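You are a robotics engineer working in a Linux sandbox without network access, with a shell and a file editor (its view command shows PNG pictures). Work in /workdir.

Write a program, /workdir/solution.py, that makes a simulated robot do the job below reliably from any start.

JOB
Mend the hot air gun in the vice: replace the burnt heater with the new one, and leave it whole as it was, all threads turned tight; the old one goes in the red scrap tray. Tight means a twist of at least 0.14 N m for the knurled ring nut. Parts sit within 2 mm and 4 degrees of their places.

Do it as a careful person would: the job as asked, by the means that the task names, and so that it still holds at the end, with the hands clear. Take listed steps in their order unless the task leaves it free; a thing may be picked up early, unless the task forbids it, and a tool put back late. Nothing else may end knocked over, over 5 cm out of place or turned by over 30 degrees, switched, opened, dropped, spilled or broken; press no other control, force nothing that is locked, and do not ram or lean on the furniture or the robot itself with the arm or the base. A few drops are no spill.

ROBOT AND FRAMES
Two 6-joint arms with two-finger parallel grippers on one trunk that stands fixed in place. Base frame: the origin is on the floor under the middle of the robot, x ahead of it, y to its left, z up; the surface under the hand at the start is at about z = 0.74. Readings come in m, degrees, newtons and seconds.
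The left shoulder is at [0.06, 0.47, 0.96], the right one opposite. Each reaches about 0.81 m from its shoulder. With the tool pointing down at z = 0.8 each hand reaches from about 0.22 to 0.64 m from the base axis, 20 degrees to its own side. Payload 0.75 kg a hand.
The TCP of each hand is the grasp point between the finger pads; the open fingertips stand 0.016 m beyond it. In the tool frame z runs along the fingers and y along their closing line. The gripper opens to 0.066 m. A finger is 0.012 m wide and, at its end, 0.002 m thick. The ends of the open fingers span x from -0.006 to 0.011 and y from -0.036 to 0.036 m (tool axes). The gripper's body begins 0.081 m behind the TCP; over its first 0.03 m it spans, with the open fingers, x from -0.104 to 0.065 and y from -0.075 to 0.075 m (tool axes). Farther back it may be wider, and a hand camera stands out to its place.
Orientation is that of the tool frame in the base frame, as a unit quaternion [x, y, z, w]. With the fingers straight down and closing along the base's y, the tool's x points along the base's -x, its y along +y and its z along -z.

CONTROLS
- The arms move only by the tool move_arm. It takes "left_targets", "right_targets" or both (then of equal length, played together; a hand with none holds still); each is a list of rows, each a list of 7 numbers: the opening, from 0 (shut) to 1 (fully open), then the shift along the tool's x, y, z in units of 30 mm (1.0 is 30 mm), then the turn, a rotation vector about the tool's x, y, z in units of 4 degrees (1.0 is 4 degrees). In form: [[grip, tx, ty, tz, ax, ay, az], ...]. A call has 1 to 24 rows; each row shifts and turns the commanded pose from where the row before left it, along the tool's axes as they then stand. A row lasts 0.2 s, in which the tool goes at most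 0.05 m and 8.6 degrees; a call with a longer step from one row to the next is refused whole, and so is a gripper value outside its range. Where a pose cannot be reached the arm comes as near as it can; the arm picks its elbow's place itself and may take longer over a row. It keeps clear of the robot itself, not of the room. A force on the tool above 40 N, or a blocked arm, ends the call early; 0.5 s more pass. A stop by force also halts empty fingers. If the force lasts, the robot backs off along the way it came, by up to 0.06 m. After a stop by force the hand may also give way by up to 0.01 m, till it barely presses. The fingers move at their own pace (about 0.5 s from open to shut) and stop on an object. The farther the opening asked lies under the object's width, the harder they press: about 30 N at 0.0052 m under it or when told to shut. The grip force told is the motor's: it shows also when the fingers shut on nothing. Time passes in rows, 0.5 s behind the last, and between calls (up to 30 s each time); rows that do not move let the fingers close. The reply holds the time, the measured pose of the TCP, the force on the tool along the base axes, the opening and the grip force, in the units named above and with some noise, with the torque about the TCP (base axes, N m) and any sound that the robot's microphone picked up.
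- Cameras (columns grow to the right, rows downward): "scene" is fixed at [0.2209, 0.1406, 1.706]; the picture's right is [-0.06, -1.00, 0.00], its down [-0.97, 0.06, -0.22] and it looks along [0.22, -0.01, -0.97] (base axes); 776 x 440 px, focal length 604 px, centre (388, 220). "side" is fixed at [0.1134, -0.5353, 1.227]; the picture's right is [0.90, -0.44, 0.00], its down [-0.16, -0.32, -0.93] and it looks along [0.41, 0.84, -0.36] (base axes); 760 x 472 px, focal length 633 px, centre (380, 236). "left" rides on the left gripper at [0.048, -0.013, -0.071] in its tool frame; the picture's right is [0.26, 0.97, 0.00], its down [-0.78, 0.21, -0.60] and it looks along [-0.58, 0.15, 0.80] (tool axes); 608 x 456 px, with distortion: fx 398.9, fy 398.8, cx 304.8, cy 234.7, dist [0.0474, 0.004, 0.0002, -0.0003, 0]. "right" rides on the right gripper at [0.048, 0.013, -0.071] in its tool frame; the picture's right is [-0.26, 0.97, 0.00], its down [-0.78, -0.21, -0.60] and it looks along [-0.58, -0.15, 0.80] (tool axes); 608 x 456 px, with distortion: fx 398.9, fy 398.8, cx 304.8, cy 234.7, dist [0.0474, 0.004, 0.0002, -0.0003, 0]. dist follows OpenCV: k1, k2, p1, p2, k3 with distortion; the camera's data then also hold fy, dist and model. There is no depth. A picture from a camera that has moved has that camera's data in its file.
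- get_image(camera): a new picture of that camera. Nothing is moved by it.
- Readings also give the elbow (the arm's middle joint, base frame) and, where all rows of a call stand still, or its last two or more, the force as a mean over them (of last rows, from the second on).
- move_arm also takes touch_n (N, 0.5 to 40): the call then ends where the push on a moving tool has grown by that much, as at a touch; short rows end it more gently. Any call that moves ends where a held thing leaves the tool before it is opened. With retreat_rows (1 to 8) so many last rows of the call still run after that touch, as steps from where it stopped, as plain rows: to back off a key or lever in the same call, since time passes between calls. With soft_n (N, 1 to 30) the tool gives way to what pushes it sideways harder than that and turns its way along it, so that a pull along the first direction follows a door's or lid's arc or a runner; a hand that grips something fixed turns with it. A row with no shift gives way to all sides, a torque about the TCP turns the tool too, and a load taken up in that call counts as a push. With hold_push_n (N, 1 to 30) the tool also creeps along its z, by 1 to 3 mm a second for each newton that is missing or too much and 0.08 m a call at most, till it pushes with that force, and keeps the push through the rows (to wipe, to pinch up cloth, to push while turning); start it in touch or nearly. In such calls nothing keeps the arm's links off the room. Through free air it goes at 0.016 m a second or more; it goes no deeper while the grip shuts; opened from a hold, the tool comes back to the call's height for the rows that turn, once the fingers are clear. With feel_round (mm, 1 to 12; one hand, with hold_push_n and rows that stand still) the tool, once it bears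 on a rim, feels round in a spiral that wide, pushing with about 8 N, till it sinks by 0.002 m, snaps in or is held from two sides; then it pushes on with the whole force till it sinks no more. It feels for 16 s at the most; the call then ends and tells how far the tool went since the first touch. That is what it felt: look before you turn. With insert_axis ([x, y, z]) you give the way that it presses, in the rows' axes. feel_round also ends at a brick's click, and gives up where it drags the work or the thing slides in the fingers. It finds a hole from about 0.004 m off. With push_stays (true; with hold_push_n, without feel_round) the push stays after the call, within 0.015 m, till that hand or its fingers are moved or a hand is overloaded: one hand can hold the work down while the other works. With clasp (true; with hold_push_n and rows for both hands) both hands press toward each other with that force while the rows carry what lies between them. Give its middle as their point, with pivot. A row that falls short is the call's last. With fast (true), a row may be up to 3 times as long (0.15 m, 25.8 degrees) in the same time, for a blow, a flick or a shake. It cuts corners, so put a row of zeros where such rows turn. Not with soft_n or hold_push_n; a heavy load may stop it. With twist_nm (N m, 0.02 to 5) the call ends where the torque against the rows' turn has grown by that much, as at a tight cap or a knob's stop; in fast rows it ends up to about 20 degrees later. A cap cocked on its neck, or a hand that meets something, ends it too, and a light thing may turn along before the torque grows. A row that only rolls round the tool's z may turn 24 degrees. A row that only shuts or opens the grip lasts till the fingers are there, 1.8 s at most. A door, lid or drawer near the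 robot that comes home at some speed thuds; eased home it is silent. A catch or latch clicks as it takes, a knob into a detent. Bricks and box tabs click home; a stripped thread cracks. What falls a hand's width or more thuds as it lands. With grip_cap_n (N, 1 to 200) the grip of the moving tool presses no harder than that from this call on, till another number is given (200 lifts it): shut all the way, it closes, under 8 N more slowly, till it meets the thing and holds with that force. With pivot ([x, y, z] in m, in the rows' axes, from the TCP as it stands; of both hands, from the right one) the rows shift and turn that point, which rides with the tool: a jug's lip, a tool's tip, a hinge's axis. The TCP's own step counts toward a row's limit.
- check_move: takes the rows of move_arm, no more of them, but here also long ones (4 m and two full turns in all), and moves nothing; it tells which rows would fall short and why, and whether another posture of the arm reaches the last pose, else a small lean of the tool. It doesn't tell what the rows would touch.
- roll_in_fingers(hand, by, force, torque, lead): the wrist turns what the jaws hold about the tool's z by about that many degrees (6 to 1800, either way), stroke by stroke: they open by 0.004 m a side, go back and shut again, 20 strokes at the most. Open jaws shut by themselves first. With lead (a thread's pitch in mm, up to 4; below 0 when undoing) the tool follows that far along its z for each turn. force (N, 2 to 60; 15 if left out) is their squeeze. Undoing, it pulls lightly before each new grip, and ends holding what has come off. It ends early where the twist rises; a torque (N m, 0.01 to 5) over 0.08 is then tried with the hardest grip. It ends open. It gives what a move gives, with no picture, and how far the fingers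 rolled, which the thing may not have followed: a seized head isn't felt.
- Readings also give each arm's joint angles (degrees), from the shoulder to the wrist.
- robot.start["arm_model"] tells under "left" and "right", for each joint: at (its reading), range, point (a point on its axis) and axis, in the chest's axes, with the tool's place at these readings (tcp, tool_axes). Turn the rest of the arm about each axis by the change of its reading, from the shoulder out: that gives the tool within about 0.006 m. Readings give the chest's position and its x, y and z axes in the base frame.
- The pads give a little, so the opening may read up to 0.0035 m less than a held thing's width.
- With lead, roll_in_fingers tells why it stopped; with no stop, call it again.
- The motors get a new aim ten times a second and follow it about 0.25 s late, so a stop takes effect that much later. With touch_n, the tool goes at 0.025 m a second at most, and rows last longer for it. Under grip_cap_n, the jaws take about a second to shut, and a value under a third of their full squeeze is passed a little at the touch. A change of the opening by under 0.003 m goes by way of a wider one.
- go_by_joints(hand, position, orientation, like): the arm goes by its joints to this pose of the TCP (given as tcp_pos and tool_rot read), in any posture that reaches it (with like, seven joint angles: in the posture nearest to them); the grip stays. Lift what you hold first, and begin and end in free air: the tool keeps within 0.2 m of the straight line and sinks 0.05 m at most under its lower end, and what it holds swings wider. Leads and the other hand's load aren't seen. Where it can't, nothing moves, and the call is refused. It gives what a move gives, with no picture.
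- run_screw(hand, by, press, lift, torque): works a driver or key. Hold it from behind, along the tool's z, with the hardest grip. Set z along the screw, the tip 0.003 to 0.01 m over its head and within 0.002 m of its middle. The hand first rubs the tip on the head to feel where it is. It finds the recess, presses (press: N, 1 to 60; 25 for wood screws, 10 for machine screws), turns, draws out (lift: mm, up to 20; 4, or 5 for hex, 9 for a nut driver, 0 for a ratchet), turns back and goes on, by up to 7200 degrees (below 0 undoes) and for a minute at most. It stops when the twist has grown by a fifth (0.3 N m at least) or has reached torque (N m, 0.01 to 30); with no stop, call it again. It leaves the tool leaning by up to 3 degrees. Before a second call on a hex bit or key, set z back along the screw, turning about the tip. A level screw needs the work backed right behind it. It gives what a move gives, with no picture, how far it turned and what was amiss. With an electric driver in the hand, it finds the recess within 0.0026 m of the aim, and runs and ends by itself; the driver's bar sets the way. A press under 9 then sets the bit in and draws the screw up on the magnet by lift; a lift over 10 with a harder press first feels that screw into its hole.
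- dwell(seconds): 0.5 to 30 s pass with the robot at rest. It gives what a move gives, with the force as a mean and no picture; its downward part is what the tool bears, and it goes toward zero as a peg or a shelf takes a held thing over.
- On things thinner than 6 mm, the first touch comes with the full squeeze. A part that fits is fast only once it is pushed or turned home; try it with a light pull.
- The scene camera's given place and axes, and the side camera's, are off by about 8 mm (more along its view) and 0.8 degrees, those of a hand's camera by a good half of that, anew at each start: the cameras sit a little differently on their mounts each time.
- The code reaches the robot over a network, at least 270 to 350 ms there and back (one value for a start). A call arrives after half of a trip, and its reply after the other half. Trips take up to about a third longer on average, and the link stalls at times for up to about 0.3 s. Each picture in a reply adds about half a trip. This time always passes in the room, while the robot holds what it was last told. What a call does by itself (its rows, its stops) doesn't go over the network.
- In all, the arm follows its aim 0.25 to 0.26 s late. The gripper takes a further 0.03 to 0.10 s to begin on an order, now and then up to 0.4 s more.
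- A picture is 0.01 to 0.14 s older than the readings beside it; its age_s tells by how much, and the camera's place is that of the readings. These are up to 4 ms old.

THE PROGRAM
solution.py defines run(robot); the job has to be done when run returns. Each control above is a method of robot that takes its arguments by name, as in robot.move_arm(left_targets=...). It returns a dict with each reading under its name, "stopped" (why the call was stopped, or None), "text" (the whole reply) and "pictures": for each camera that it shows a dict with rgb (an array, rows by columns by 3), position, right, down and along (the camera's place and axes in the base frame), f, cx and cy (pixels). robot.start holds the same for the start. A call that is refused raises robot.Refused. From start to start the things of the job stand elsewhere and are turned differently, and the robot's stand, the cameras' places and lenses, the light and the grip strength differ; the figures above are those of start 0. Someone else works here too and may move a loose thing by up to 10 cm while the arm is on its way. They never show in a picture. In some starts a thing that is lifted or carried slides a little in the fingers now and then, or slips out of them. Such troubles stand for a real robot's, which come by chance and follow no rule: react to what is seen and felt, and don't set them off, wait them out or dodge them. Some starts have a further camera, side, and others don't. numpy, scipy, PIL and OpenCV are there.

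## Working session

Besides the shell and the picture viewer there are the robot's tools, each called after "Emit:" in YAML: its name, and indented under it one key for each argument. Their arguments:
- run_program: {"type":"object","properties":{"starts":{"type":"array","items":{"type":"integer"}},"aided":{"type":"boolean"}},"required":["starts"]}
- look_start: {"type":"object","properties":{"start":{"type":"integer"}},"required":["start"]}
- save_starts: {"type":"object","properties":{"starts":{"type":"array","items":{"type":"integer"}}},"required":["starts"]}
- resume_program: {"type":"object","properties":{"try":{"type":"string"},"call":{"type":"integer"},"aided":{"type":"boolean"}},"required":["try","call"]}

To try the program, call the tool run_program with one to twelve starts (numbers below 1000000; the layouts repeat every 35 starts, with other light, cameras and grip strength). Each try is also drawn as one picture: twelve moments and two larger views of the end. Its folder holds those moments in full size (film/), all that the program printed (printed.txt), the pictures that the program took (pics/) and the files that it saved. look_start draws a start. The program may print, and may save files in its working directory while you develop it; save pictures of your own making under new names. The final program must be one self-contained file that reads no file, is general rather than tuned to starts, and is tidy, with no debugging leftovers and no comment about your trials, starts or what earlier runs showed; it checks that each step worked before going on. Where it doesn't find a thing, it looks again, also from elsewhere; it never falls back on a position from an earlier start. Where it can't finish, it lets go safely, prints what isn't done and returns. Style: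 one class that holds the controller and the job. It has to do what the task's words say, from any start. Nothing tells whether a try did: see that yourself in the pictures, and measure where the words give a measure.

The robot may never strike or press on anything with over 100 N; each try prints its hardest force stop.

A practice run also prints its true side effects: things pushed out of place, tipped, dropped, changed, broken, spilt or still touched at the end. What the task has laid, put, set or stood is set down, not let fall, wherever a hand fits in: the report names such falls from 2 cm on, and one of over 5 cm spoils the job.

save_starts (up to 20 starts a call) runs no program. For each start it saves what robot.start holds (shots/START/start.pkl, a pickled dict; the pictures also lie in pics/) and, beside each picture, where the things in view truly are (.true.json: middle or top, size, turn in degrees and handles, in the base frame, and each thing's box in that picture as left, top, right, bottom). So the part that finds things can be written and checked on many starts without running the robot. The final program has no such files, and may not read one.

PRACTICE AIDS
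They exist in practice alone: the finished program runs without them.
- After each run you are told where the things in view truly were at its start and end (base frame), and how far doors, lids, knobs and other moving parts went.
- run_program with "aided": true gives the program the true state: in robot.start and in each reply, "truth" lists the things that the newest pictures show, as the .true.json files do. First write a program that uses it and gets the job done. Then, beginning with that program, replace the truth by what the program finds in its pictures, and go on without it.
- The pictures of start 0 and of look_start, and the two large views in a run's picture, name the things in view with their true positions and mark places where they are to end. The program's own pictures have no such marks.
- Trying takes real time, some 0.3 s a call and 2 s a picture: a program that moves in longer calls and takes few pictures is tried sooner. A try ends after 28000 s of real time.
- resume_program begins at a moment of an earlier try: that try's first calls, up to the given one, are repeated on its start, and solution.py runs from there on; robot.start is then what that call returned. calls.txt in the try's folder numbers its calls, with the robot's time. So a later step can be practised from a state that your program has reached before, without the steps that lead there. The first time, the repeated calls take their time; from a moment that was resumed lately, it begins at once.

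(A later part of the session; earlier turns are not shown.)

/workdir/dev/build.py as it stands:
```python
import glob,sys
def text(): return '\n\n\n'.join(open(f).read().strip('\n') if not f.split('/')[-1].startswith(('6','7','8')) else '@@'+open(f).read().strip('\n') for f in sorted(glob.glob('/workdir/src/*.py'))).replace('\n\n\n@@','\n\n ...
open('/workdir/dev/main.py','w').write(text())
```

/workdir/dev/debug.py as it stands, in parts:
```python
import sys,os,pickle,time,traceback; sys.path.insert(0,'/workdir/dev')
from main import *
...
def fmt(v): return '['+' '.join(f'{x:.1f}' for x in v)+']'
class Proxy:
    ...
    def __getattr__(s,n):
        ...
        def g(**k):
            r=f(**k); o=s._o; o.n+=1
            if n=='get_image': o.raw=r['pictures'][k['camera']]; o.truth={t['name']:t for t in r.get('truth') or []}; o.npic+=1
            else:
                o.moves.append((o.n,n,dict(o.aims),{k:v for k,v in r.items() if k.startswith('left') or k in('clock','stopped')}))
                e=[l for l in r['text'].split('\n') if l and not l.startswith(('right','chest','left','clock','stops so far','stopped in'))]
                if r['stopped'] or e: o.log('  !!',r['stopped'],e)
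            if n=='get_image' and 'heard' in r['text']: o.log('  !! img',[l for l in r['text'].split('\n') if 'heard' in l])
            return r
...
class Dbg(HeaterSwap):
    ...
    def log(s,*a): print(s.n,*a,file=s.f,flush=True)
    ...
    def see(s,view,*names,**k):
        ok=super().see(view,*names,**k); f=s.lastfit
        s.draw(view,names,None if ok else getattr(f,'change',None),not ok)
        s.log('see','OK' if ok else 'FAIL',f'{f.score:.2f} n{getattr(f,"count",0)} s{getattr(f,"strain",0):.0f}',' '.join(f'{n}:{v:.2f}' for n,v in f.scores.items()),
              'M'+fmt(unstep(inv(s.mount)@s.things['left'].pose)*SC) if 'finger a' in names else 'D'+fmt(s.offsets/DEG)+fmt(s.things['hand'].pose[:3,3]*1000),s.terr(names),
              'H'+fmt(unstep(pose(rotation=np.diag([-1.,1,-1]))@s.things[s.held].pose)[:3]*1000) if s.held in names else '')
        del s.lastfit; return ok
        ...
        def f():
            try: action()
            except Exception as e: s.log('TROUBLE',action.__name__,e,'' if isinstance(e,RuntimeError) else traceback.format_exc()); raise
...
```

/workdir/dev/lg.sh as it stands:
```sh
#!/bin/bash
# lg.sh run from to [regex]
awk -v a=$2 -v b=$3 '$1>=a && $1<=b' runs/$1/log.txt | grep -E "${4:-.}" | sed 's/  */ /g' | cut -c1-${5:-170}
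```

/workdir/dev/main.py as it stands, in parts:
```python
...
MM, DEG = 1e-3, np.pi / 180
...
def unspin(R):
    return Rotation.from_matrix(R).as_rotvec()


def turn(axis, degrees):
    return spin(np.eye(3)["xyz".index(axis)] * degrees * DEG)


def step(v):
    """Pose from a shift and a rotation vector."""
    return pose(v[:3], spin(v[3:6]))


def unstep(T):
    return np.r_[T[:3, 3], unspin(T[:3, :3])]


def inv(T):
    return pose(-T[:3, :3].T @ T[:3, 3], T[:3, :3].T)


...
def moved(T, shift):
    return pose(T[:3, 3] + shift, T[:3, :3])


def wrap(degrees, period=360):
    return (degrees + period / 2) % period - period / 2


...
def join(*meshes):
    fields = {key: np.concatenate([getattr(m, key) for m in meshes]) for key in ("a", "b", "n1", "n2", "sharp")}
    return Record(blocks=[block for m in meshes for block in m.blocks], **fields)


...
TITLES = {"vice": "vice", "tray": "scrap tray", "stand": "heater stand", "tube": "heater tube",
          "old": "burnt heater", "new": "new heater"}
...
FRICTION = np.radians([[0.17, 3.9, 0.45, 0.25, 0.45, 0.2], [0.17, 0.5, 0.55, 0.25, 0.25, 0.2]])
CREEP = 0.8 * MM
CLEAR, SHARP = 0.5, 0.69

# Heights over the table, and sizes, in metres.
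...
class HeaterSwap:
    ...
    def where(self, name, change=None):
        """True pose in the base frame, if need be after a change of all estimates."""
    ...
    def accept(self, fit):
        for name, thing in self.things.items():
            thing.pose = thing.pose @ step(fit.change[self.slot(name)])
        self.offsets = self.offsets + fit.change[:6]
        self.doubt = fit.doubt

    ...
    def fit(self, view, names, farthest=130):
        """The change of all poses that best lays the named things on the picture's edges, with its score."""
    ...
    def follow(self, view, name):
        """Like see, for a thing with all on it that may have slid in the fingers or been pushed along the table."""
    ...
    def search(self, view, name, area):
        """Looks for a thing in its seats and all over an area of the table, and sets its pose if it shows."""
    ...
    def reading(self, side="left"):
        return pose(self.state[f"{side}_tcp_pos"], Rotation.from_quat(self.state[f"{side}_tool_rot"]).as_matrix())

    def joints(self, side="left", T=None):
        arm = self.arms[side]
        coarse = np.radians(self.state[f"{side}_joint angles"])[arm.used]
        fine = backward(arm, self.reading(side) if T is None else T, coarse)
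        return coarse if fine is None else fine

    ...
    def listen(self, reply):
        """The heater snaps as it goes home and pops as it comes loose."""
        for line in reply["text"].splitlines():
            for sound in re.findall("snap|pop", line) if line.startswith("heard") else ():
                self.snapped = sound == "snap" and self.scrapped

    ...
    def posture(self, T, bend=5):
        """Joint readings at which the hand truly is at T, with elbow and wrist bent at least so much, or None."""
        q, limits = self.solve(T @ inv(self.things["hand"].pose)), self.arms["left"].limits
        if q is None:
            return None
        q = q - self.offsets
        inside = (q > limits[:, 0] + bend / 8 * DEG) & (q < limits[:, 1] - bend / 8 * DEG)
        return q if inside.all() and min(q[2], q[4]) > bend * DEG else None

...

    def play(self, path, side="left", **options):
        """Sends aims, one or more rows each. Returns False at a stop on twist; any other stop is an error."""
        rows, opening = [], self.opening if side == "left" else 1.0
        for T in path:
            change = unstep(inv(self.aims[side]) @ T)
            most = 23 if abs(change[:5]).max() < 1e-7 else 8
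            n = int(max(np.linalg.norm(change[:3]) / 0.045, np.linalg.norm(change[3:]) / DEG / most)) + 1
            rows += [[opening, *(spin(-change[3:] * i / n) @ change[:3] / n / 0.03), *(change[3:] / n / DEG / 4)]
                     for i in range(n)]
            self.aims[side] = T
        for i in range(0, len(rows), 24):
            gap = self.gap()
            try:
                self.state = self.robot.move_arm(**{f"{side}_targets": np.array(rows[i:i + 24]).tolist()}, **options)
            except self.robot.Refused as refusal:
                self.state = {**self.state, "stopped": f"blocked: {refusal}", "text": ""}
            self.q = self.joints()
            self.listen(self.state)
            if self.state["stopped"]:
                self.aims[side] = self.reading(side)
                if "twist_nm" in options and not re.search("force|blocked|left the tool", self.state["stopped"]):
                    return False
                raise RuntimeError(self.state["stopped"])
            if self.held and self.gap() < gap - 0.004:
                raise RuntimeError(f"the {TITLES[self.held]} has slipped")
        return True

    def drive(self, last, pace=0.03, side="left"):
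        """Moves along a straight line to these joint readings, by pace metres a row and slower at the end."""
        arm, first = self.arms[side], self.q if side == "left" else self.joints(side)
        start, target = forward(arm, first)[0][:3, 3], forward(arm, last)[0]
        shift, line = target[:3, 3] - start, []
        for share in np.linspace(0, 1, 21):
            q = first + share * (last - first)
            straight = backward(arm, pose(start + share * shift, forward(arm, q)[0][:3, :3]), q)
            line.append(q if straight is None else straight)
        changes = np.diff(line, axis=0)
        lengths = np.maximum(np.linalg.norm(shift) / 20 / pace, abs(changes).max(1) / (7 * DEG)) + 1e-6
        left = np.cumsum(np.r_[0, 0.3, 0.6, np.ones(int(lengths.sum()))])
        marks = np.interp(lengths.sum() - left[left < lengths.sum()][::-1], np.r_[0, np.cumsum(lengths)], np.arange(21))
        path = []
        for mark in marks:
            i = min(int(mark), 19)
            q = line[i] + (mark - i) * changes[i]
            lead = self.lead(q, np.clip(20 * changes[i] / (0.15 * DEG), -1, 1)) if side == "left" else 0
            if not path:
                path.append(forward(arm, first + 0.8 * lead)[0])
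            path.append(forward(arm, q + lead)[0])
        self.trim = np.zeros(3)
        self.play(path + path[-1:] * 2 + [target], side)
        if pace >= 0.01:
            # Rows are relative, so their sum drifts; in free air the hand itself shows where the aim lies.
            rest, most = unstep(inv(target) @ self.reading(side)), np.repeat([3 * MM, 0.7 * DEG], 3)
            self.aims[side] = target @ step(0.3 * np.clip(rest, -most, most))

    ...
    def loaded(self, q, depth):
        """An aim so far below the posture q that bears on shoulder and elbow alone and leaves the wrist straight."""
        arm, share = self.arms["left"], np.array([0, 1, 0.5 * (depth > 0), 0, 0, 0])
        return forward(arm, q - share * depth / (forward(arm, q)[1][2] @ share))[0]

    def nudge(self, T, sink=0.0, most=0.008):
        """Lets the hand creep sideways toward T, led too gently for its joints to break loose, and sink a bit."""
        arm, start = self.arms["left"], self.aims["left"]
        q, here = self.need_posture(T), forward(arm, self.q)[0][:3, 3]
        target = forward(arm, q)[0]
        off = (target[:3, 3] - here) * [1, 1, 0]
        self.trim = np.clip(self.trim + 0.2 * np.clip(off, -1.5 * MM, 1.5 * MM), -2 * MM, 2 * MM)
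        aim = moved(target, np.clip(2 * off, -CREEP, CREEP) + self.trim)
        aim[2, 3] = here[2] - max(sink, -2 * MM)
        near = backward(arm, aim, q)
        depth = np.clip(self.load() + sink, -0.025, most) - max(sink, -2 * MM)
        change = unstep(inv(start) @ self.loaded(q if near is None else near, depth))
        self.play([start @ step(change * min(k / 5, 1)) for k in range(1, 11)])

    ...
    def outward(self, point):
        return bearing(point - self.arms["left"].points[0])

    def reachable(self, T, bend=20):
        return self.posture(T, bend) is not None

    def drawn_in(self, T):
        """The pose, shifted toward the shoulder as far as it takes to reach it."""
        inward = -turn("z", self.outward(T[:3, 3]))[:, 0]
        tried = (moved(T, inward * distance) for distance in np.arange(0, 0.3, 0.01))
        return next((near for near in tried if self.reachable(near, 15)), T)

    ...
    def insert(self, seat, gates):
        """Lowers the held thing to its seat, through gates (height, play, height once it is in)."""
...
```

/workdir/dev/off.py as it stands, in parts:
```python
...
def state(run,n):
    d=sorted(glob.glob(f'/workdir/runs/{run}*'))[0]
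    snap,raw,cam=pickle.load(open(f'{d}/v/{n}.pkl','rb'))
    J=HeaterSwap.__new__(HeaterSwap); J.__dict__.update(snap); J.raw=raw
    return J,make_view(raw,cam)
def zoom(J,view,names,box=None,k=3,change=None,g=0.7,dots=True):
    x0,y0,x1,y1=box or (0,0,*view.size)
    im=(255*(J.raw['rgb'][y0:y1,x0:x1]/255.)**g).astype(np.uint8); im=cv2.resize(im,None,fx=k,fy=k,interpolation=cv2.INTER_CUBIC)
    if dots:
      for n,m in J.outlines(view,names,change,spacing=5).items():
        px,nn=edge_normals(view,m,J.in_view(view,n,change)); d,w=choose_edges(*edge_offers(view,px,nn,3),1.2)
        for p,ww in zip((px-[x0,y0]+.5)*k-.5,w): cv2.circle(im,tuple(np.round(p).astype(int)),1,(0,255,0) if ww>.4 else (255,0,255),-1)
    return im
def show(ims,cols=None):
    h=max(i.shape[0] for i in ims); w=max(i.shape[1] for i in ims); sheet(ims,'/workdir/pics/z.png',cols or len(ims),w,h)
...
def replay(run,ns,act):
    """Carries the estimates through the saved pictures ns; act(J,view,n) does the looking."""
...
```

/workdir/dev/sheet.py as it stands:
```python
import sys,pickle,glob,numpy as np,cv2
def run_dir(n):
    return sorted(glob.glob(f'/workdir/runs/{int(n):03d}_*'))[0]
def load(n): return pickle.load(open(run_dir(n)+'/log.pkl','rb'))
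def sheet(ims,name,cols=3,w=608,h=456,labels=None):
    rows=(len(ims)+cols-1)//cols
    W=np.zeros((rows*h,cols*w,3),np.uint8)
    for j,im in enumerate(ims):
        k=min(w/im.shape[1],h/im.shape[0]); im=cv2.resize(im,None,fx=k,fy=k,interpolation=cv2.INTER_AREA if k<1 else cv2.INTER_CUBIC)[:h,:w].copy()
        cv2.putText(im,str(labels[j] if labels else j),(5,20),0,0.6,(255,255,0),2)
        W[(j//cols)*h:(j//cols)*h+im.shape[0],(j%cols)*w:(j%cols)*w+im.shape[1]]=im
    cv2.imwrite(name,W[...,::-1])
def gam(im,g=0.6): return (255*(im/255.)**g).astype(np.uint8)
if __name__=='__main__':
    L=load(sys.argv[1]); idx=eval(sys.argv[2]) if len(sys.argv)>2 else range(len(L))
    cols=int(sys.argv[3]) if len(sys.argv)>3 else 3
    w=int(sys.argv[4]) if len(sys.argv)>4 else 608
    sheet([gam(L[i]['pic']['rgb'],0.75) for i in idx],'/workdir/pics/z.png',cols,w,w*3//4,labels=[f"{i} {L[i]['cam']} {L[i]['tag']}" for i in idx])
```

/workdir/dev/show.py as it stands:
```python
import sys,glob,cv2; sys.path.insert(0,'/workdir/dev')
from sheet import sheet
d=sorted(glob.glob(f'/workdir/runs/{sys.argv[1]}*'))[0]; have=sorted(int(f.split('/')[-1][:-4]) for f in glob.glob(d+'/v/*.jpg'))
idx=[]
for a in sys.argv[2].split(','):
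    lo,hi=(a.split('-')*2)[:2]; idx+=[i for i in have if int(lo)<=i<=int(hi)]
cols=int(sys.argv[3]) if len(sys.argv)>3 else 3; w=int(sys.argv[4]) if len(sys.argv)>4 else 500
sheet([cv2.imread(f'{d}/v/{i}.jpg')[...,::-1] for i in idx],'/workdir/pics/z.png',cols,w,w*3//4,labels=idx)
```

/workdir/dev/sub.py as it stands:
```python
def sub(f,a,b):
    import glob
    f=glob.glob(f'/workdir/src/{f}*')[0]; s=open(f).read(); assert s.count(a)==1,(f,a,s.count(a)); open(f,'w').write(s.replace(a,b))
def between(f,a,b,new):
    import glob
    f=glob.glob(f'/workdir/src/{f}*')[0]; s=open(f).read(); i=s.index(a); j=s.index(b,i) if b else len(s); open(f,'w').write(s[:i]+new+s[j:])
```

```bash
cd /workdir; cat > /tmp/e.py <<'EOF'
import sys; sys.path.insert(0,'/workdir/dev')
from sub import *
sub('10','''def wrap(''','''def between(a, b, share):
    return a @ step(unstep(inv(a) @ b) * share)


def in_rows(start, path):
    """The start and the poses of the path, with as many between them as the length of a row calls for."""
    poses = [start]
    for a, b in zip([start] + path, path):
        change = unstep(inv(a) @ b)
        most = 23 if abs(change[:5]).max() < 1e-7 else 8
        n = int(max(np.linalg.norm(change[:3]) / 0.045, np.linalg.norm(change[3:]) / DEG / most)) + 1
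        poses += [between(a, b, k / n) for k in range(1, n)] + [b]
    return poses


def wrap(''')
sub('50','CREEP = 0.8 * MM\n','CREEP = 0.8 * MM\nROW = np.repeat([0.03, 4 * DEG], 3)\n')
between('70','    def play(','    def drive(','''    def send(self, aims, side, **options):
        """One call through these aims. Returns those that it has left out because the arm fell short."""
        opening = self.opening if side == "left" else 1.0
        changes = [unstep(inv(a) @ b) for a, b in zip(aims, aims[1:])]
        rows = [[opening, *(change / ROW).tolist()] for change in changes]
        self.state = self.robot.move_arm(**{f"{side}_targets": rows}, **options)
        self.q, self.aims[side] = self.joints(), self.reading(side) if self.state["stopped"] else aims[-1]
        self.listen(self.state)
        short = re.search(r"out of reach.*?row (\\d+)(?:.*?short by ([\\d.]+) m and ([\\d.]+))?", self.state["text"])
        if self.state["stopped"] or not short:
            return []
        row, metres, degrees = int(short[1]), float(short[2] or 1), float(short[3] or 0)
        length = np.linalg.norm(changes[row - 1].reshape(2, 3), axis=1) @ [1, 0.1]
        self.aims[side] = between(aims[row], aims[row - 1], min((metres + 0.1 * degrees * DEG) / (length + 1e-9), 1))
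        return aims[row:]

    def play(self, path, side="left", **options):
        """Sends aims, one or more rows each. Returns False at a stop on twist; any other stop is an error."""
        for _ in range(8):
            aims, gap = in_rows(self.aims[side], path), self.gap()
            missed = self.send(aims[:25], side, **options)
            if stopped := self.state["stopped"]:
                if "twist_nm" in options and not re.search("force|blocked|left the tool", stopped):
                    return False
                raise RuntimeError(stopped)
            if self.held and self.gap() < gap - 0.004:
                raise RuntimeError(f"the {TITLES[self.held]} has slipped")
            path = [moved(T, 3 * MM * bool(missed) * self.inward(T)) for T in missed + aims[25:]]
            if not path:
                return True
        raise RuntimeError("the arm does not reach that far")

''')
sub('70','''            rest, most = unstep(inv(target) @ self.reading(side)), np.repeat([3 * MM, 0.7 * DEG], 3)
            self.aims[side] = target @ step(0.3 * np.clip(rest, -most, most))''','''            rest, most = unstep(inv(self.aims[side]) @ self.reading(side)), np.repeat([3 * MM, 0.7 * DEG], 3)
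            self.aims[side] = self.aims[side] @ step(0.3 * np.clip(rest, -most, most))''')
sub('70','''        change = unstep(inv(start) @ self.loaded(q if near is None else near, depth))
        self.play([start @ step(change * min(k / 5, 1)) for k in range(1, 11)])''','''        end = self.loaded(q if near is None else near, depth)
        self.play([between(start, end, min(k / 5, 1)) for k in range(1, 11)])''')
sub('70','''with elbow and wrist bent at least so much, or None."""''','''with the wrist bent so much and the elbow twice that."""''')
sub('70','min(q[2], q[4]) > bend * DEG','min(q[2] / 2, q[4]) > bend * DEG')
sub('71','''    def reachable(self, T, bend=20):''','''    def inward(self, T):
        return -turn("z", self.outward(T[:3, 3]))[:, 0]

    def reachable(self, T, bend):''')
sub('71','''        inward = -turn("z", self.outward(T[:3, 3]))[:, 0]
        tried = (moved(T, inward * distance) for''','''        tried = (moved(T, self.inward(T) * distance) for''')
s=open('/workdir/dev/debug.py').read()
s=s.replace("if l and not l.startswith(('right','chest','left','clock','stops so far','stopped in'))]","if l and not re.match(r'(right|left)_|(right|left) joints allow|chest|clock|stops so far|stopped in',l)]")
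open('/workdir/dev/debug.py','w').write(s)
EOF
python3 /tmp/e.py; python3 dev/build.py; grep -n "reachable(" src/*.py | cut -c1-140; grep -n "Refused" dev/main.py; dev/lg.sh 033_start87 88 205 "go|=====|grip|press|!!|nudge" 135 | head -70
```

```text
src/71_plan.py:33:    def reachable(self, T, bend):
src/71_plan.py:39:        return next((near for near in tried if self.reachable(near, 15)), T)
src/71_plan.py:60:            room = self.clearance(self.sweep(stops)) if all(self.reachable(stop, 5) for stop in stops) else -1.0
src/80_find.py:9:            if (share * swing == 0 or self.reachable(T, 15)) and self.clearance([self.drawn_in(T)]) > 0.02:
src/81_nut.py:8:            if self.reachable(T, 14):
89 go [478.0 289.8 844.1] h-87 t50 err [-0.1 -1.3 1.4] 0.5 3s F [-3.9 -0.7 2.1]
91 go [402.2 274.8 878.6] h-25 t0 err [0.6 0.7 -0.4] 0.3 6s F [3.8 -1.8 1.1]
92 ===== fit_new t 222.7
93 go [444.4 30.7 896.1] h-47 t0 err [2.0 -0.5 0.8] 0.5 6s F [4.2 -4.4 3.0]
96 go [541.6 -39.3 887.6] h-47 t52 err [-2.1 1.3 -6.1] 0.9 12s F [-9.4 9.3 0.6]
97 go [541.6 -39.3 821.5] h-47 t52 err [-0.9 0.7 -2.3] 0.4 2s F [-9.4 9.1 1.3]
99 go [568.2 -67.4 790.6] h-47 t52 err [-0.3 0.6 -3.5] 0.6 5s F [-8.1 9.4 2.2]
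102 nudge [0.8 -0.6 2.8] -> [-1.2 1.7 -3.9] aimz 1.9 F [2.4 -3.4 0.4] 
104 nudge [0.7 0.9 -2.2] -> [0.8 0.8 -2.3] aimz 3.8 F [-1.9 3.1 0.6] 
105 nudge [0.8 0.8 -2.3] -> [0.5 0.6 -2.4] aimz 5.5 F [-2.7 3.6 1.0] 
106 nudge [0.5 0.6 -2.4] -> [-0.4 -0.0 -2.6] aimz 7.4 F [2.6 -0.2 1.1] 
106 go [568.4 -67.7 790.4] h-47 t52 err [-0.4 -0.0 -2.6] 0.3 18s F [2.6 -0.2 1.1]
107 grip 0.0161 33.4
108 go [568.2 -68.0 818.2] h-47 t52 err [-0.3 0.2 2.4] 0.1 4s F [-3.6 4.1 1.6]
110 go [567.8 -68.1 910.4] h-47 t52 err [0.7 0.4 3.8] 0.3 4s F [-1.9 1.5 1.5]
111 go [464.2 100.4 910.4] h-59 t53 err [0.7 2.5 2.6] 0.5 5s F [-3.0 2.0 1.6]
113 go [464.2 100.4 895.5] h-58 t53 err [-1.2 0.9 -0.8] 0.2 4s F [-0.7 -1.7 0.1]
115 nudge [-0.9 2.4 0.0] -> [1.1 1.5 -1.6] aimz -2.8 F [-2.7 3.3 2.1] rel[1.2 1.3 111.8]
117 nudge [0.6 0.9 -0.0] -> [0.3 -0.1 0.3] aimz -5.6 F [0.7 1.1 2.1] rel[0.3 -0.5 111.7]
119 nudge [0.4 -0.6 -0.0] -> [-0.6 0.8 -2.3] aimz -5.6 F [1.8 -1.0 1.3] rel[-0.6 0.7 109.3]
121 nudge [-1.0 0.3 -0.0] -> [-1.2 1.3 -3.2] aimz -2.0 F [-3.4 3.3 1.7] rel[-1.5 1.4 105.7]
123 nudge [-1.4 1.2 0.0] -> [0.1 0.6 0.5] aimz -2.0 F [-1.7 2.2 0.9] rel[0.1 0.6 106.5]
126 nudge [-0.2 0.3 0.0] -> [1.1 -0.6 -0.1] aimz -5.4 F [-0.3 1.6 2.8] rel[1.3 -0.6 106.4]
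128 nudge [1.3 -0.7 -0.0] -> [0.3 0.8 -2.0] aimz -6.6 F [3.5 -1.8 3.1] rel[0.6 0.7 104.0]
130 nudge [0.2 0.5 -0.0] -> [0.6 0.4 -0.3] aimz -9.8 F [-2.0 2.6 6.6] rel[0.8 0.2 104.1]
132 nudge [0.6 0.1 -0.0] -> [0.5 0.4 -0.2] aimz -12.8 F [0.0 1.9 6.9] rel[0.7 0.2 104.1]
134 nudge [0.5 0.0 -0.0] -> [1.2 0.0 0.2] aimz -14.6 F [0.0 3.3 8.9] rel[1.1 -0.4 104.2]
136 nudge [1.2 -0.3 -0.0] -> [1.1 0.0 -0.0] aimz -14.1 F [3.7 -1.0 9.4] rel[1.2 -0.4 104.2]
138 nudge [1.1 -0.3 -0.0] -> [1.0 -0.0 -0.0] aimz -14.5 F [3.1 -0.8 9.9] rel[1.3 -0.4 104.1]
140 nudge [0.0 0.0 0.0] -> [-0.3 0.3 -0.3] aimz 1.3 F [-0.7 1.2 0.1] rel[0.5 0.4 104.2]
143 nudge [0.7 -0.5 0.0] -> [3.5 0.5 1.5] aimz -4.7 F [2.2 -1.1 3.7] rel[3.7 0.2 105.8]
145 nudge [3.1 0.1 -0.0] -> [0.4 0.3 -1.4] aimz -6.0 F [4.7 -2.7 1.9] rel[0.7 0.3 104.4]
147 nudge [0.5 -0.0 -0.0] -> [0.6 1.0 0.1] aimz -9.2 F [3.4 -1.7 5.9] rel[0.8 0.8 104.6]
149 nudge [0.5 0.4 -0.0] -> [0.6 0.8 0.0] aimz -11.8 F [1.0 2.2 5.2] rel[0.8 0.7 104.5]
151 nudge [0.5 0.4 -0.0] -> [0.8 0.7 -0.1] aimz -14.1 F [0.2 2.4 7.8] rel[0.9 0.4 104.5]
153 nudge [0.0 0.0 0.0] -> [-0.2 0.4 -0.3] aimz 1.0 F [3.8 -2.3 0.2] rel[0.7 0.4 104.2]
156 nudge [-0.2 0.4 -0.0] -> [-0.4 0.7 -0.3] aimz -1.9 F [-0.6 3.8 -0.1] rel[0.6 0.5 104.3]
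158 nudge [-0.4 0.3 -0.0] -> [-0.3 0.1 -0.1] aimz -4.8 F [-1.3 3.0 1.7] rel[0.7 -0.1 104.4]
160 nudge [-0.6 -0.2 -0.0] -> [0.0 0.2 -0.4] aimz -7.3 F [0.7 0.1 4.6] rel[0.9 0.2 104.3]
162 nudge [-0.2 -0.0 -0.0] -> [0.1 0.1 -0.3] aimz -10.4 F [-1.6 2.9 7.4] rel[1.0 -0.2 104.2]
164 nudge [-0.3 -0.1 -0.0] -> [-0.0 0.2 -0.1] aimz -13.2 F [0.7 3.1 7.6] rel[0.8 0.1 104.3]
166 nudge [0.0 0.0 0.0] -> [0.3 -0.2 -0.1] aimz 0.9 F [1.2 0.1 0.9] rel[0.9 -0.2 104.3]
168 nudge [1.7 -0.4 -0.0] -> [1.0 0.4 -0.0] aimz 2.0 F [5.3 -3.1 -0.9] rel[0.1 0.6 104.6]
170 nudge [0.8 0.5 0.0] -> [-0.1 -0.8 1.0] aimz 1.7 F [3.3 -1.2 0.3] rel[-0.8 -0.9 105.5]
172 nudge [-0.4 -0.7 -0.0] -> [-4.3 0.0 -0.0] aimz 5.6 F [-0.7 1.3 -1.5] rel[-5.3 0.2 105.8]
174 nudge [-4.6 0.5 -0.0] -> [-3.8 -0.4 1.6] aimz 7.2 F [-2.3 1.9 -1.5] rel[-4.8 -0.3 107.4]
176 nudge [-3.9 -0.7 -0.0] -> [-2.8 -0.2 0.6] aimz 7.4 F [-0.6 -0.1 -1.7] rel[-3.7 -0.3 108.3]
179 nudge [-2.5 -0.4 -0.0] -> [-0.9 0.4 0.7] aimz 3.2 F [-2.3 0.5 -0.1] rel[-1.5 0.3 110.1]
181 nudge [-1.5 0.3 0.0] -> [-0.7 0.2 0.5] aimz -0.3 F [-1.0 0.6 0.7] rel[-1.4 0.1 110.6]
183 nudge [-1.2 0.1 0.0] -> [-2.0 1.6 -1.7] aimz -1.1 F [-7.2 2.9 0.9] rel[-2.9 1.8 108.9]
185 nudge [-2.1 1.3 -0.0] -> [-1.0 0.1 -0.5] aimz -4.1 F [-3.9 4.5 3.0] rel[-1.8 0.0 108.6]
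187 nudge [-1.0 -0.2 0.0] -> [-0.9 0.2 -1.8] aimz -5.3 F [-2.9 2.1 1.7] rel[-1.7 0.3 107.0]
189 nudge [-0.8 -0.0 -0.0] -> [0.4 0.6 -2.2] aimz -6.5 F [-1.6 2.7 2.4] rel[-0.5 0.6 104.9]
191 nudge [0.3 0.3 -0.0] -> [1.0 0.5 -0.6] aimz -9.4 F [1.9 0.4 3.9] rel[0.3 0.4 104.5]
193 nudge [0.8 0.0 0.0] -> [1.4 0.6 0.0] aimz -12.7 F [2.6 0.5 8.4] rel[0.7 0.4 104.4]
195 nudge [1.1 0.3 0.0] -> [0.3 1.1 -0.5] aimz -13.3 F [1.8 -0.3 6.9] rel[-0.4 1.1 103.9]
197 nudge [0.4 0.9 0.0] -> [-0.2 1.7 -1.2] aimz -12.6 F [0.7 0.0 3.2] rel[-0.9 1.9 102.6]
199 nudge [-0.8 1.9 -0.0] -> [-2.1 3.8 -3.3] aimz -7.2 F [-2.4 -0.3 2.0] rel[-3.0 4.2 99.5]
203 press [(9, 3.4), (13, 4.3), (-1, 0.4)] [-0.3 1.1 -1.7] False
```

```bash
cd /workdir; dev/lg.sh 033_start87 108 135 "fol" 100; dev/lg.sh 033_start87 198 215 "." 130; python3 dev/show.py 033_start87 "112,114,120,131,169,198" 3 530
```

```text
109 fol OK 0.74/0.74 n391 s1 new:0.75 D[-0.2 0.0 -0.3 1.4 -3.2 -2.7] H[-31.2 -0.0 -24.1]
112 fol OK 0.72/0.74 n387 s1 new:0.73 D[-0.2 0.0 -0.3 1.4 -3.2 -2.7] H[-31.3 -0.0 -24.1]
112 fol FAIL 0.00 n0 s0 D[-0.2 0.0 -0.3 1.4 -3.2 -2.7] 
114 fol OK 0.73/0.74 n383 s0 new:0.74 D[-0.2 0.0 -0.3 1.4 -3.2 -2.7] H[-31.3 -0.0 -24.1]
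114 fol OK 0.62 n124 s0 vice:0.64 D[-0.4 0.2 -0.2 1.7 -3.3 -2.5] 
116 fol OK 0.74/0.74 n384 s0 new:0.74 D[-0.4 0.2 -0.2 1.7 -3.3 -2.5] H[-31.3 -0.0 -24.1]
116 fol OK 0.59 n130 s1 vice:0.61 D[-0.3 0.1 -0.1 1.8 -3.3 -2.7] 
118 fol OK 0.73/0.74 n384 s0 new:0.74 D[-0.3 0.1 -0.1 1.8 -3.3 -2.7] H[-31.3 -0.0 -24.1]
118 fol OK 0.61 n125 s0 vice:0.63 D[-0.4 0.2 -0.1 1.8 -3.1 -2.7] 
120 fol OK 0.73/0.74 n385 s0 new:0.74 D[-0.4 0.2 -0.1 1.8 -3.1 -2.7] H[-31.3 -0.0 -24.1]
120 fol FAIL 0.49 n189 s1 vice:0.50 D[-0.4 0.2 -0.1 1.8 -3.1 -2.7] 
122 fol OK 0.71/0.72 n384 s0 new:0.72 D[-0.4 0.2 -0.1 1.8 -3.1 -2.7] H[-31.3 -0.0 -24.1]
122 fol FAIL 0.49 n190 s1 vice:0.50 D[-0.4 0.2 -0.1 1.8 -3.1 -2.7] 
124 fol OK 0.72/0.72 n383 s0 new:0.72 D[-0.4 0.2 -0.1 1.8 -3.1 -2.7] H[-31.3 -0.0 -24.1]
124 fol FAIL 0.48 n195 s1 vice:0.49 D[-0.4 0.2 -0.1 1.8 -3.1 -2.7] 
125 fol OK 0.72/0.73 n383 s0 new:0.73 D[-0.4 0.2 -0.1 1.8 -3.1 -2.7] H[-31.3 -0.0 -24.1]
125 fol FAIL 0.49 n196 s1 vice:0.50 D[-0.4 0.2 -0.1 1.8 -3.1 -2.7] 
127 fol OK 0.73/0.73 n382 s0 new:0.73 D[-0.4 0.2 -0.1 1.8 -3.1 -2.7] H[-31.3 -0.0 -24.1]
127 fol FAIL 0.49 n195 s1 vice:0.50 D[-0.4 0.2 -0.1 1.8 -3.1 -2.7] 
129 fol OK 0.72/0.73 n365 s0 new:0.73 D[-0.4 0.2 -0.1 1.8 -3.1 -2.7] H[-31.3 -0.0 -24.1]
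129 fol FAIL 0.47 n202 s1 vice:0.48 D[-0.4 0.2 -0.1 1.8 -3.1 -2.7] 
131 fol OK 0.73/0.73 n364 s0 new:0.73 D[-0.4 0.2 -0.1 1.8 -3.1 -2.7] H[-31.3 -0.0 -24.1]
131 fol FAIL 0.47 n204 s2 vice:0.49 D[-0.4 0.2 -0.1 1.8 -3.1 -2.7] 
133 fol OK 0.73/0.73 n365 s0 new:0.74 D[-0.4 0.2 -0.1 1.8 -3.1 -2.7] H[-31.3 -0.0 -24.1]
133 fol FAIL 0.48 n203 s1 vice:0.49 D[-0.4 0.2 -0.1 1.8 -3.1 -2.7] 
135 fol OK 0.71/0.73 n376 s0 new:0.71 D[-0.4 0.2 -0.1 1.8 -3.1 -2.7] H[-31.3 -0.0 -24.1]
135 fol FAIL 0.47 n203 s2 vice:0.48 D[-0.4 0.2 -0.1 1.8 -3.1 -2.7] 
198 fol OK 0.62/0.70/0.71/0.70/0.71/0.70/0.68 WIDE n370 s0 new:0.72 D[-0.4 0.1 0.1 2.8 -3.2 -4.2] H[-28.8 0.5 -26.6]
198 fol FAIL 0.42 n207 s0 vice:0.43 D[-0.4 0.1 0.1 2.8 -3.2 -4.2] 
199 nudge [-0.8 1.9 -0.0] -> [-2.1 3.8 -3.3] aimz -7.2 F [-2.4 -0.3 2.0] rel[-3.0 4.2 99.5]
200 fol OK 0.45/0.68/0.70/0.70/0.69/0.70/0.68 WIDE n441 s1 new:0.71 D[-0.4 0.1 0.1 2.8 -3.2 -4.2] H[-25.7 0.4 -29.3]
200 fol OK 0.54 n201 s1 vice:0.55 D[-0.3 0.1 0.1 3.0 -3.7 -4.4] 
203 press [(9, 3.4), (13, 4.3), (-1, 0.4)] [-0.3 1.1 -1.7] False
205 fol OK 0.58 n601 s21 vice:0.51 new:0.69 D[-0.2 0.1 0.2 3.5 -3.9 -4.8] 
206 go [440.3 131.5 912.7] h-53 t45 err [-0.9 -0.2 4.6] 0.2 4s F [-2.6 2.3 0.9]
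206 ===== fit_new t 481.5
208 go [439.5 131.2 942.6] h-53 t46 err [-1.4 0.5 4.0] 0.2 2s F [0.2 1.4 1.8]
209 go [466.0 99.3 942.6] h-42 t0 err [0.3 0.5 -0.4] 0.4 4s F [-11.0 10.2 -2.6]
210 fol OK 0.72 n785 s2 vice:0.73 new:0.72 D[-0.3 0.1 0.0 1.8 -3.4 -3.5] 
211 go [466.2 99.0 892.6] h-42 t0 err [0.1 -0.5 -2.8] 0.2 4s F [-0.7 0.7 0.4]
212 fol OK 0.71 n1035 s4 vice:0.73 new:0.71 D[-0.3 0.2 -0.3 1.8 -3.2 -3.4] 
213 nudge [0.4 -1.2 -1.8] -> [-0.3 0.6 -3.9] aimz 5.1 F [7.3 -7.0 2.1] 
215 nudge [0.3 -0.1 -3.0] -> [-0.1 0.4 -2.8] aimz 4.8 F [2.6 -2.4 1.4] 
```

View /workdir/pics/z.png

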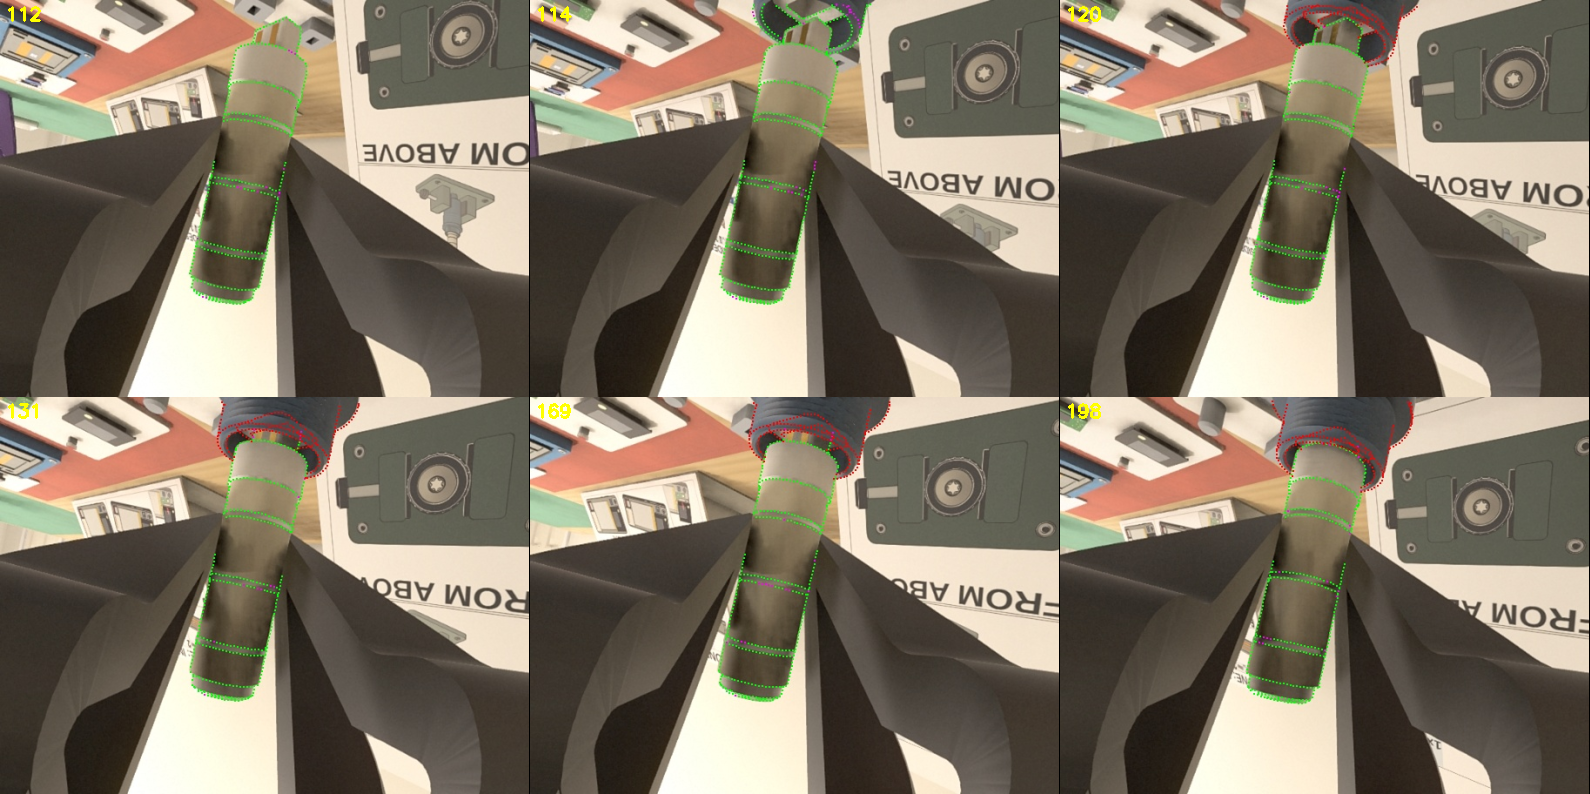

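```bash
cd /workdir; python3 - <<'EOF'
import glob,re
seen={}
for d in sorted(glob.glob('/workdir/runs/02[3-7]_*')+glob.glob('/workdir/runs/03[23]_*')):
    try: L=open(d+'/log.txt').read().split('\n')
    except Exception: continue
    i=[k for k,l in enumerate(L) if '===== fit_new' in l]
    if not i: continue
    j=next((k for k in range(i[0]+1,len(L)) if '=====' in L[k]),len(L)); S=L[i[0]:j]
    g=[k for k,l in enumerate(S) if ' grip ' in l]
    if not g: continue
    t=[int(re.search(r' t(\d+) err',l)[1]) for l in S[g[0]:] if ' go ' in l]
    sc=[float(l.split()[3]) for l in S[g[0]:] if ' fol ' in l and 'vice:' in l and 'new:' not in l]
    if t and sc: seen[d.split('/')[-1]]=(t[0],len(sc),min(sc),sorted(sc)[len(sc)//2])
print(' | '.join(f'{k[2:3]}_{k[9:]} t{v[0]} n{v[1]} {v[2]:.2f}/{v[3]:.2f}' for k,v in sorted(seen.items(),key=lambda kv:-kv[1][0])))
EOF
cat > /tmp/r.py <<'EOF'
import sys; sys.path.insert(0,'/workdir/dev')
from off import *
import main
ns=[112,114,116,118,120,122,124,125,127,129,131,133,135,137,139,141,142,144,146,148,150,152,154,155,157,159,161,163,165,167]
def act(J,v,n):
    J.follow(v,'new'); f=J.fit(v,['vice'])
    if f.score>.38: J.accept(f)
    rel=inv(J.where('vice'))@J.where('new')
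    print(n,f'{f.score:.2f}',fmt(rel[:3,3]*1000),fmt(unspin(rel[:3,:3]@(turn('z',180) if rel[0,0]<0 else np.eye(3)))/DEG),end=' | ' if ns.index(n)%2==0 else '\n')
replay('033_start87',ns,act)
EOF
python3 /tmp/r.py
```

```text
3_87 t52 n46 0.42/0.49 | 5_27 t28 n12 0.65/0.67 | 4_13 t24 n9 0.62/0.67 | 4_11 t23 n11 0.67/0.68 | 4_15 t20 n12 0.68/0.69 | 4_9 t20 n8 0.67/0.69 | 5_25 t20 n13 0.67/0.69 | 4_20 t16 n9 0.71/0.71 | 5_31 t16 n12 0.66/0.67 | 6_28 t12 n13 0.67/0.71 | 6_5 t12 n12 0.71/0.73 | 4_16 t8 n10 0.72/0.73 | 5_23 t8 n10 0.71/0.72 | 5_30 t8 n13 0.70/0.71 | 6_23 t8 n12 0.70/0.72 | 3_129 t8 n8 0.72/0.73 | 5_32 t7 n9 0.67/0.68 | 6_34 t4 n11 0.72/0.74 | 2_2 t4 n12 0.73/0.75 | 3_104 t4 n10 0.73/0.73 | 3_111 t4 n11 0.72/0.73 | 4_10 t0 n10 0.74/0.76 | 4_12 t0 n10 0.68/0.69 | 4_18 t0 n12 0.73/0.73 | 4_19 t0 n8 0.75/0.76 | 5_21 t0 n10 0.74/0.75 | 5_22 t0 n9 0.75/0.75 | 5_29 t0 n12 0.73/0.75 | 5_33 t0 n12 0.73/0.74 | 2_4 t0 n9 0.61/0.62 | 3_158 t0 n9 0.70/0.73
112 0.00 [0.9 2.0 133.6] [-0.0 -0.5 -0.7] | 114 0.62 [-1.2 2.5 113.4] [0.2 0.1 -0.3]
116 0.60 [0.8 0.7 111.4] [-0.1 -0.4 -0.6] | 118 0.61 [0.6 -1.1 111.6] [-0.6 -0.3 -0.4]
120 0.50 [-1.0 0.3 108.8] [-0.2 -0.3 -1.0] | 122 0.49 [-1.8 1.4 105.7] [0.2 0.1 -1.1]
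124 0.50 [-0.2 0.5 106.5] [-0.0 -0.4 -1.2] | 125 0.49 [-0.2 0.5 106.5] [-0.1 -0.5 -1.7]
127 0.50 [1.1 -1.0 105.9] [-0.2 -0.8 -1.1] | 129 0.47 [-0.0 0.4 103.9] [-0.2 -1.0 -1.0]
131 0.48 [0.2 -0.2 103.8] [-0.2 -1.0 -1.1] | 133 0.48 [0.2 -0.2 103.8] [-0.3 -1.0 -1.5]
135 0.48 [0.4 -0.8 103.8] [-0.5 -0.7 -0.5] | 137 0.47 [0.4 -0.6 103.8] [-0.4 -0.9 -1.6]
139 0.48 [-0.1 0.0 103.9] [0.8 -0.4 -1.7] | 141 0.47 [-0.1 0.2 104.0] [0.8 -0.5 -2.0]
142 0.48 [-0.1 0.1 104.1] [0.8 -0.5 -2.5] | 144 0.49 [2.2 -0.2 105.5] [-0.3 -1.2 0.4]
146 0.48 [-0.3 0.1 104.2] [0.1 -1.2 -0.1] | 148 0.48 [-0.3 0.4 104.1] [-0.1 -1.2 -0.2]
150 0.48 [-0.4 0.4 104.1] [0.0 -1.3 -0.9] | 152 0.48 [-0.3 0.1 104.1] [-0.3 -1.1 -0.4]
154 0.49 [-0.3 0.1 104.2] [-0.4 -1.0 0.1] | 155 0.49 [-0.4 0.2 104.3] [-0.5 -1.1 0.3]
157 0.50 [-0.4 0.4 104.4] [-0.2 -1.2 -0.2] | 159 0.49 [-0.6 0.0 104.5] [-0.1 -1.1 0.1]
161 0.47 [-0.3 0.2 104.2] [0.0 -1.0 -0.2] | 163 0.49 [-0.3 -0.1 104.2] [-0.2 -1.0 0.1]
165 0.48 [-0.4 0.1 104.2] [-0.1 -1.0 -0.1] | 167 0.49 [-0.2 -0.2 104.3] [-0.1 -0.7 0.4]
```

```bash
cd /workdir; python3 - <<'EOF'
import glob,re
for d in sorted(glob.glob('/workdir/runs/02[0-7]_*')+glob.glob('/workdir/runs/03[123]_*')):
    try: L=open(d+'/log.txt').read().split('\n')
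    except Exception: continue
    cur=''; out=[]
    for l in L:
        if '=====' in l: cur=l.split()[2]
        m=re.search(r'aimz (\S+) F \[\S+ \S+ (\S+)\] rel\[(.*)\]',l)
        if m and cur=='fit_new' and float(m[1])<-9 : out.append(m[3])
    if out and '87' not in d: print(d.split('/')[-1],out[:5])
EOF
cat > /tmp/r.py <<'EOF'
import sys; sys.path.insert(0,'/workdir/dev')
from off import *
ims=[]
def act(J,v,n):
    J.follow(v,'new'); f=J.fit(v,['vice'])
    if f.score>.38: J.accept(f)
    if n in(118,124,131): ims.extend([zoom(J,v,['vice','new'],(230,0,430,130),4,g=.45,dots=d) for d in(False,True)])
replay('033_start87',[112,114,116,118,120,122,124,125,127,129,131],act); show(ims,2)
EOF
python3 /tmp/r.py
```

```text
022_start3 ['1.0 -1.1 103.6', '-0.1 -0.7 101.6']
022_start5 ['0.7 -0.2 104.1', '0.9 -0.2 104.0', '0.8 -0.1 104.1', '0.3 -0.2 104.5', '0.5 -0.3 104.5']
```

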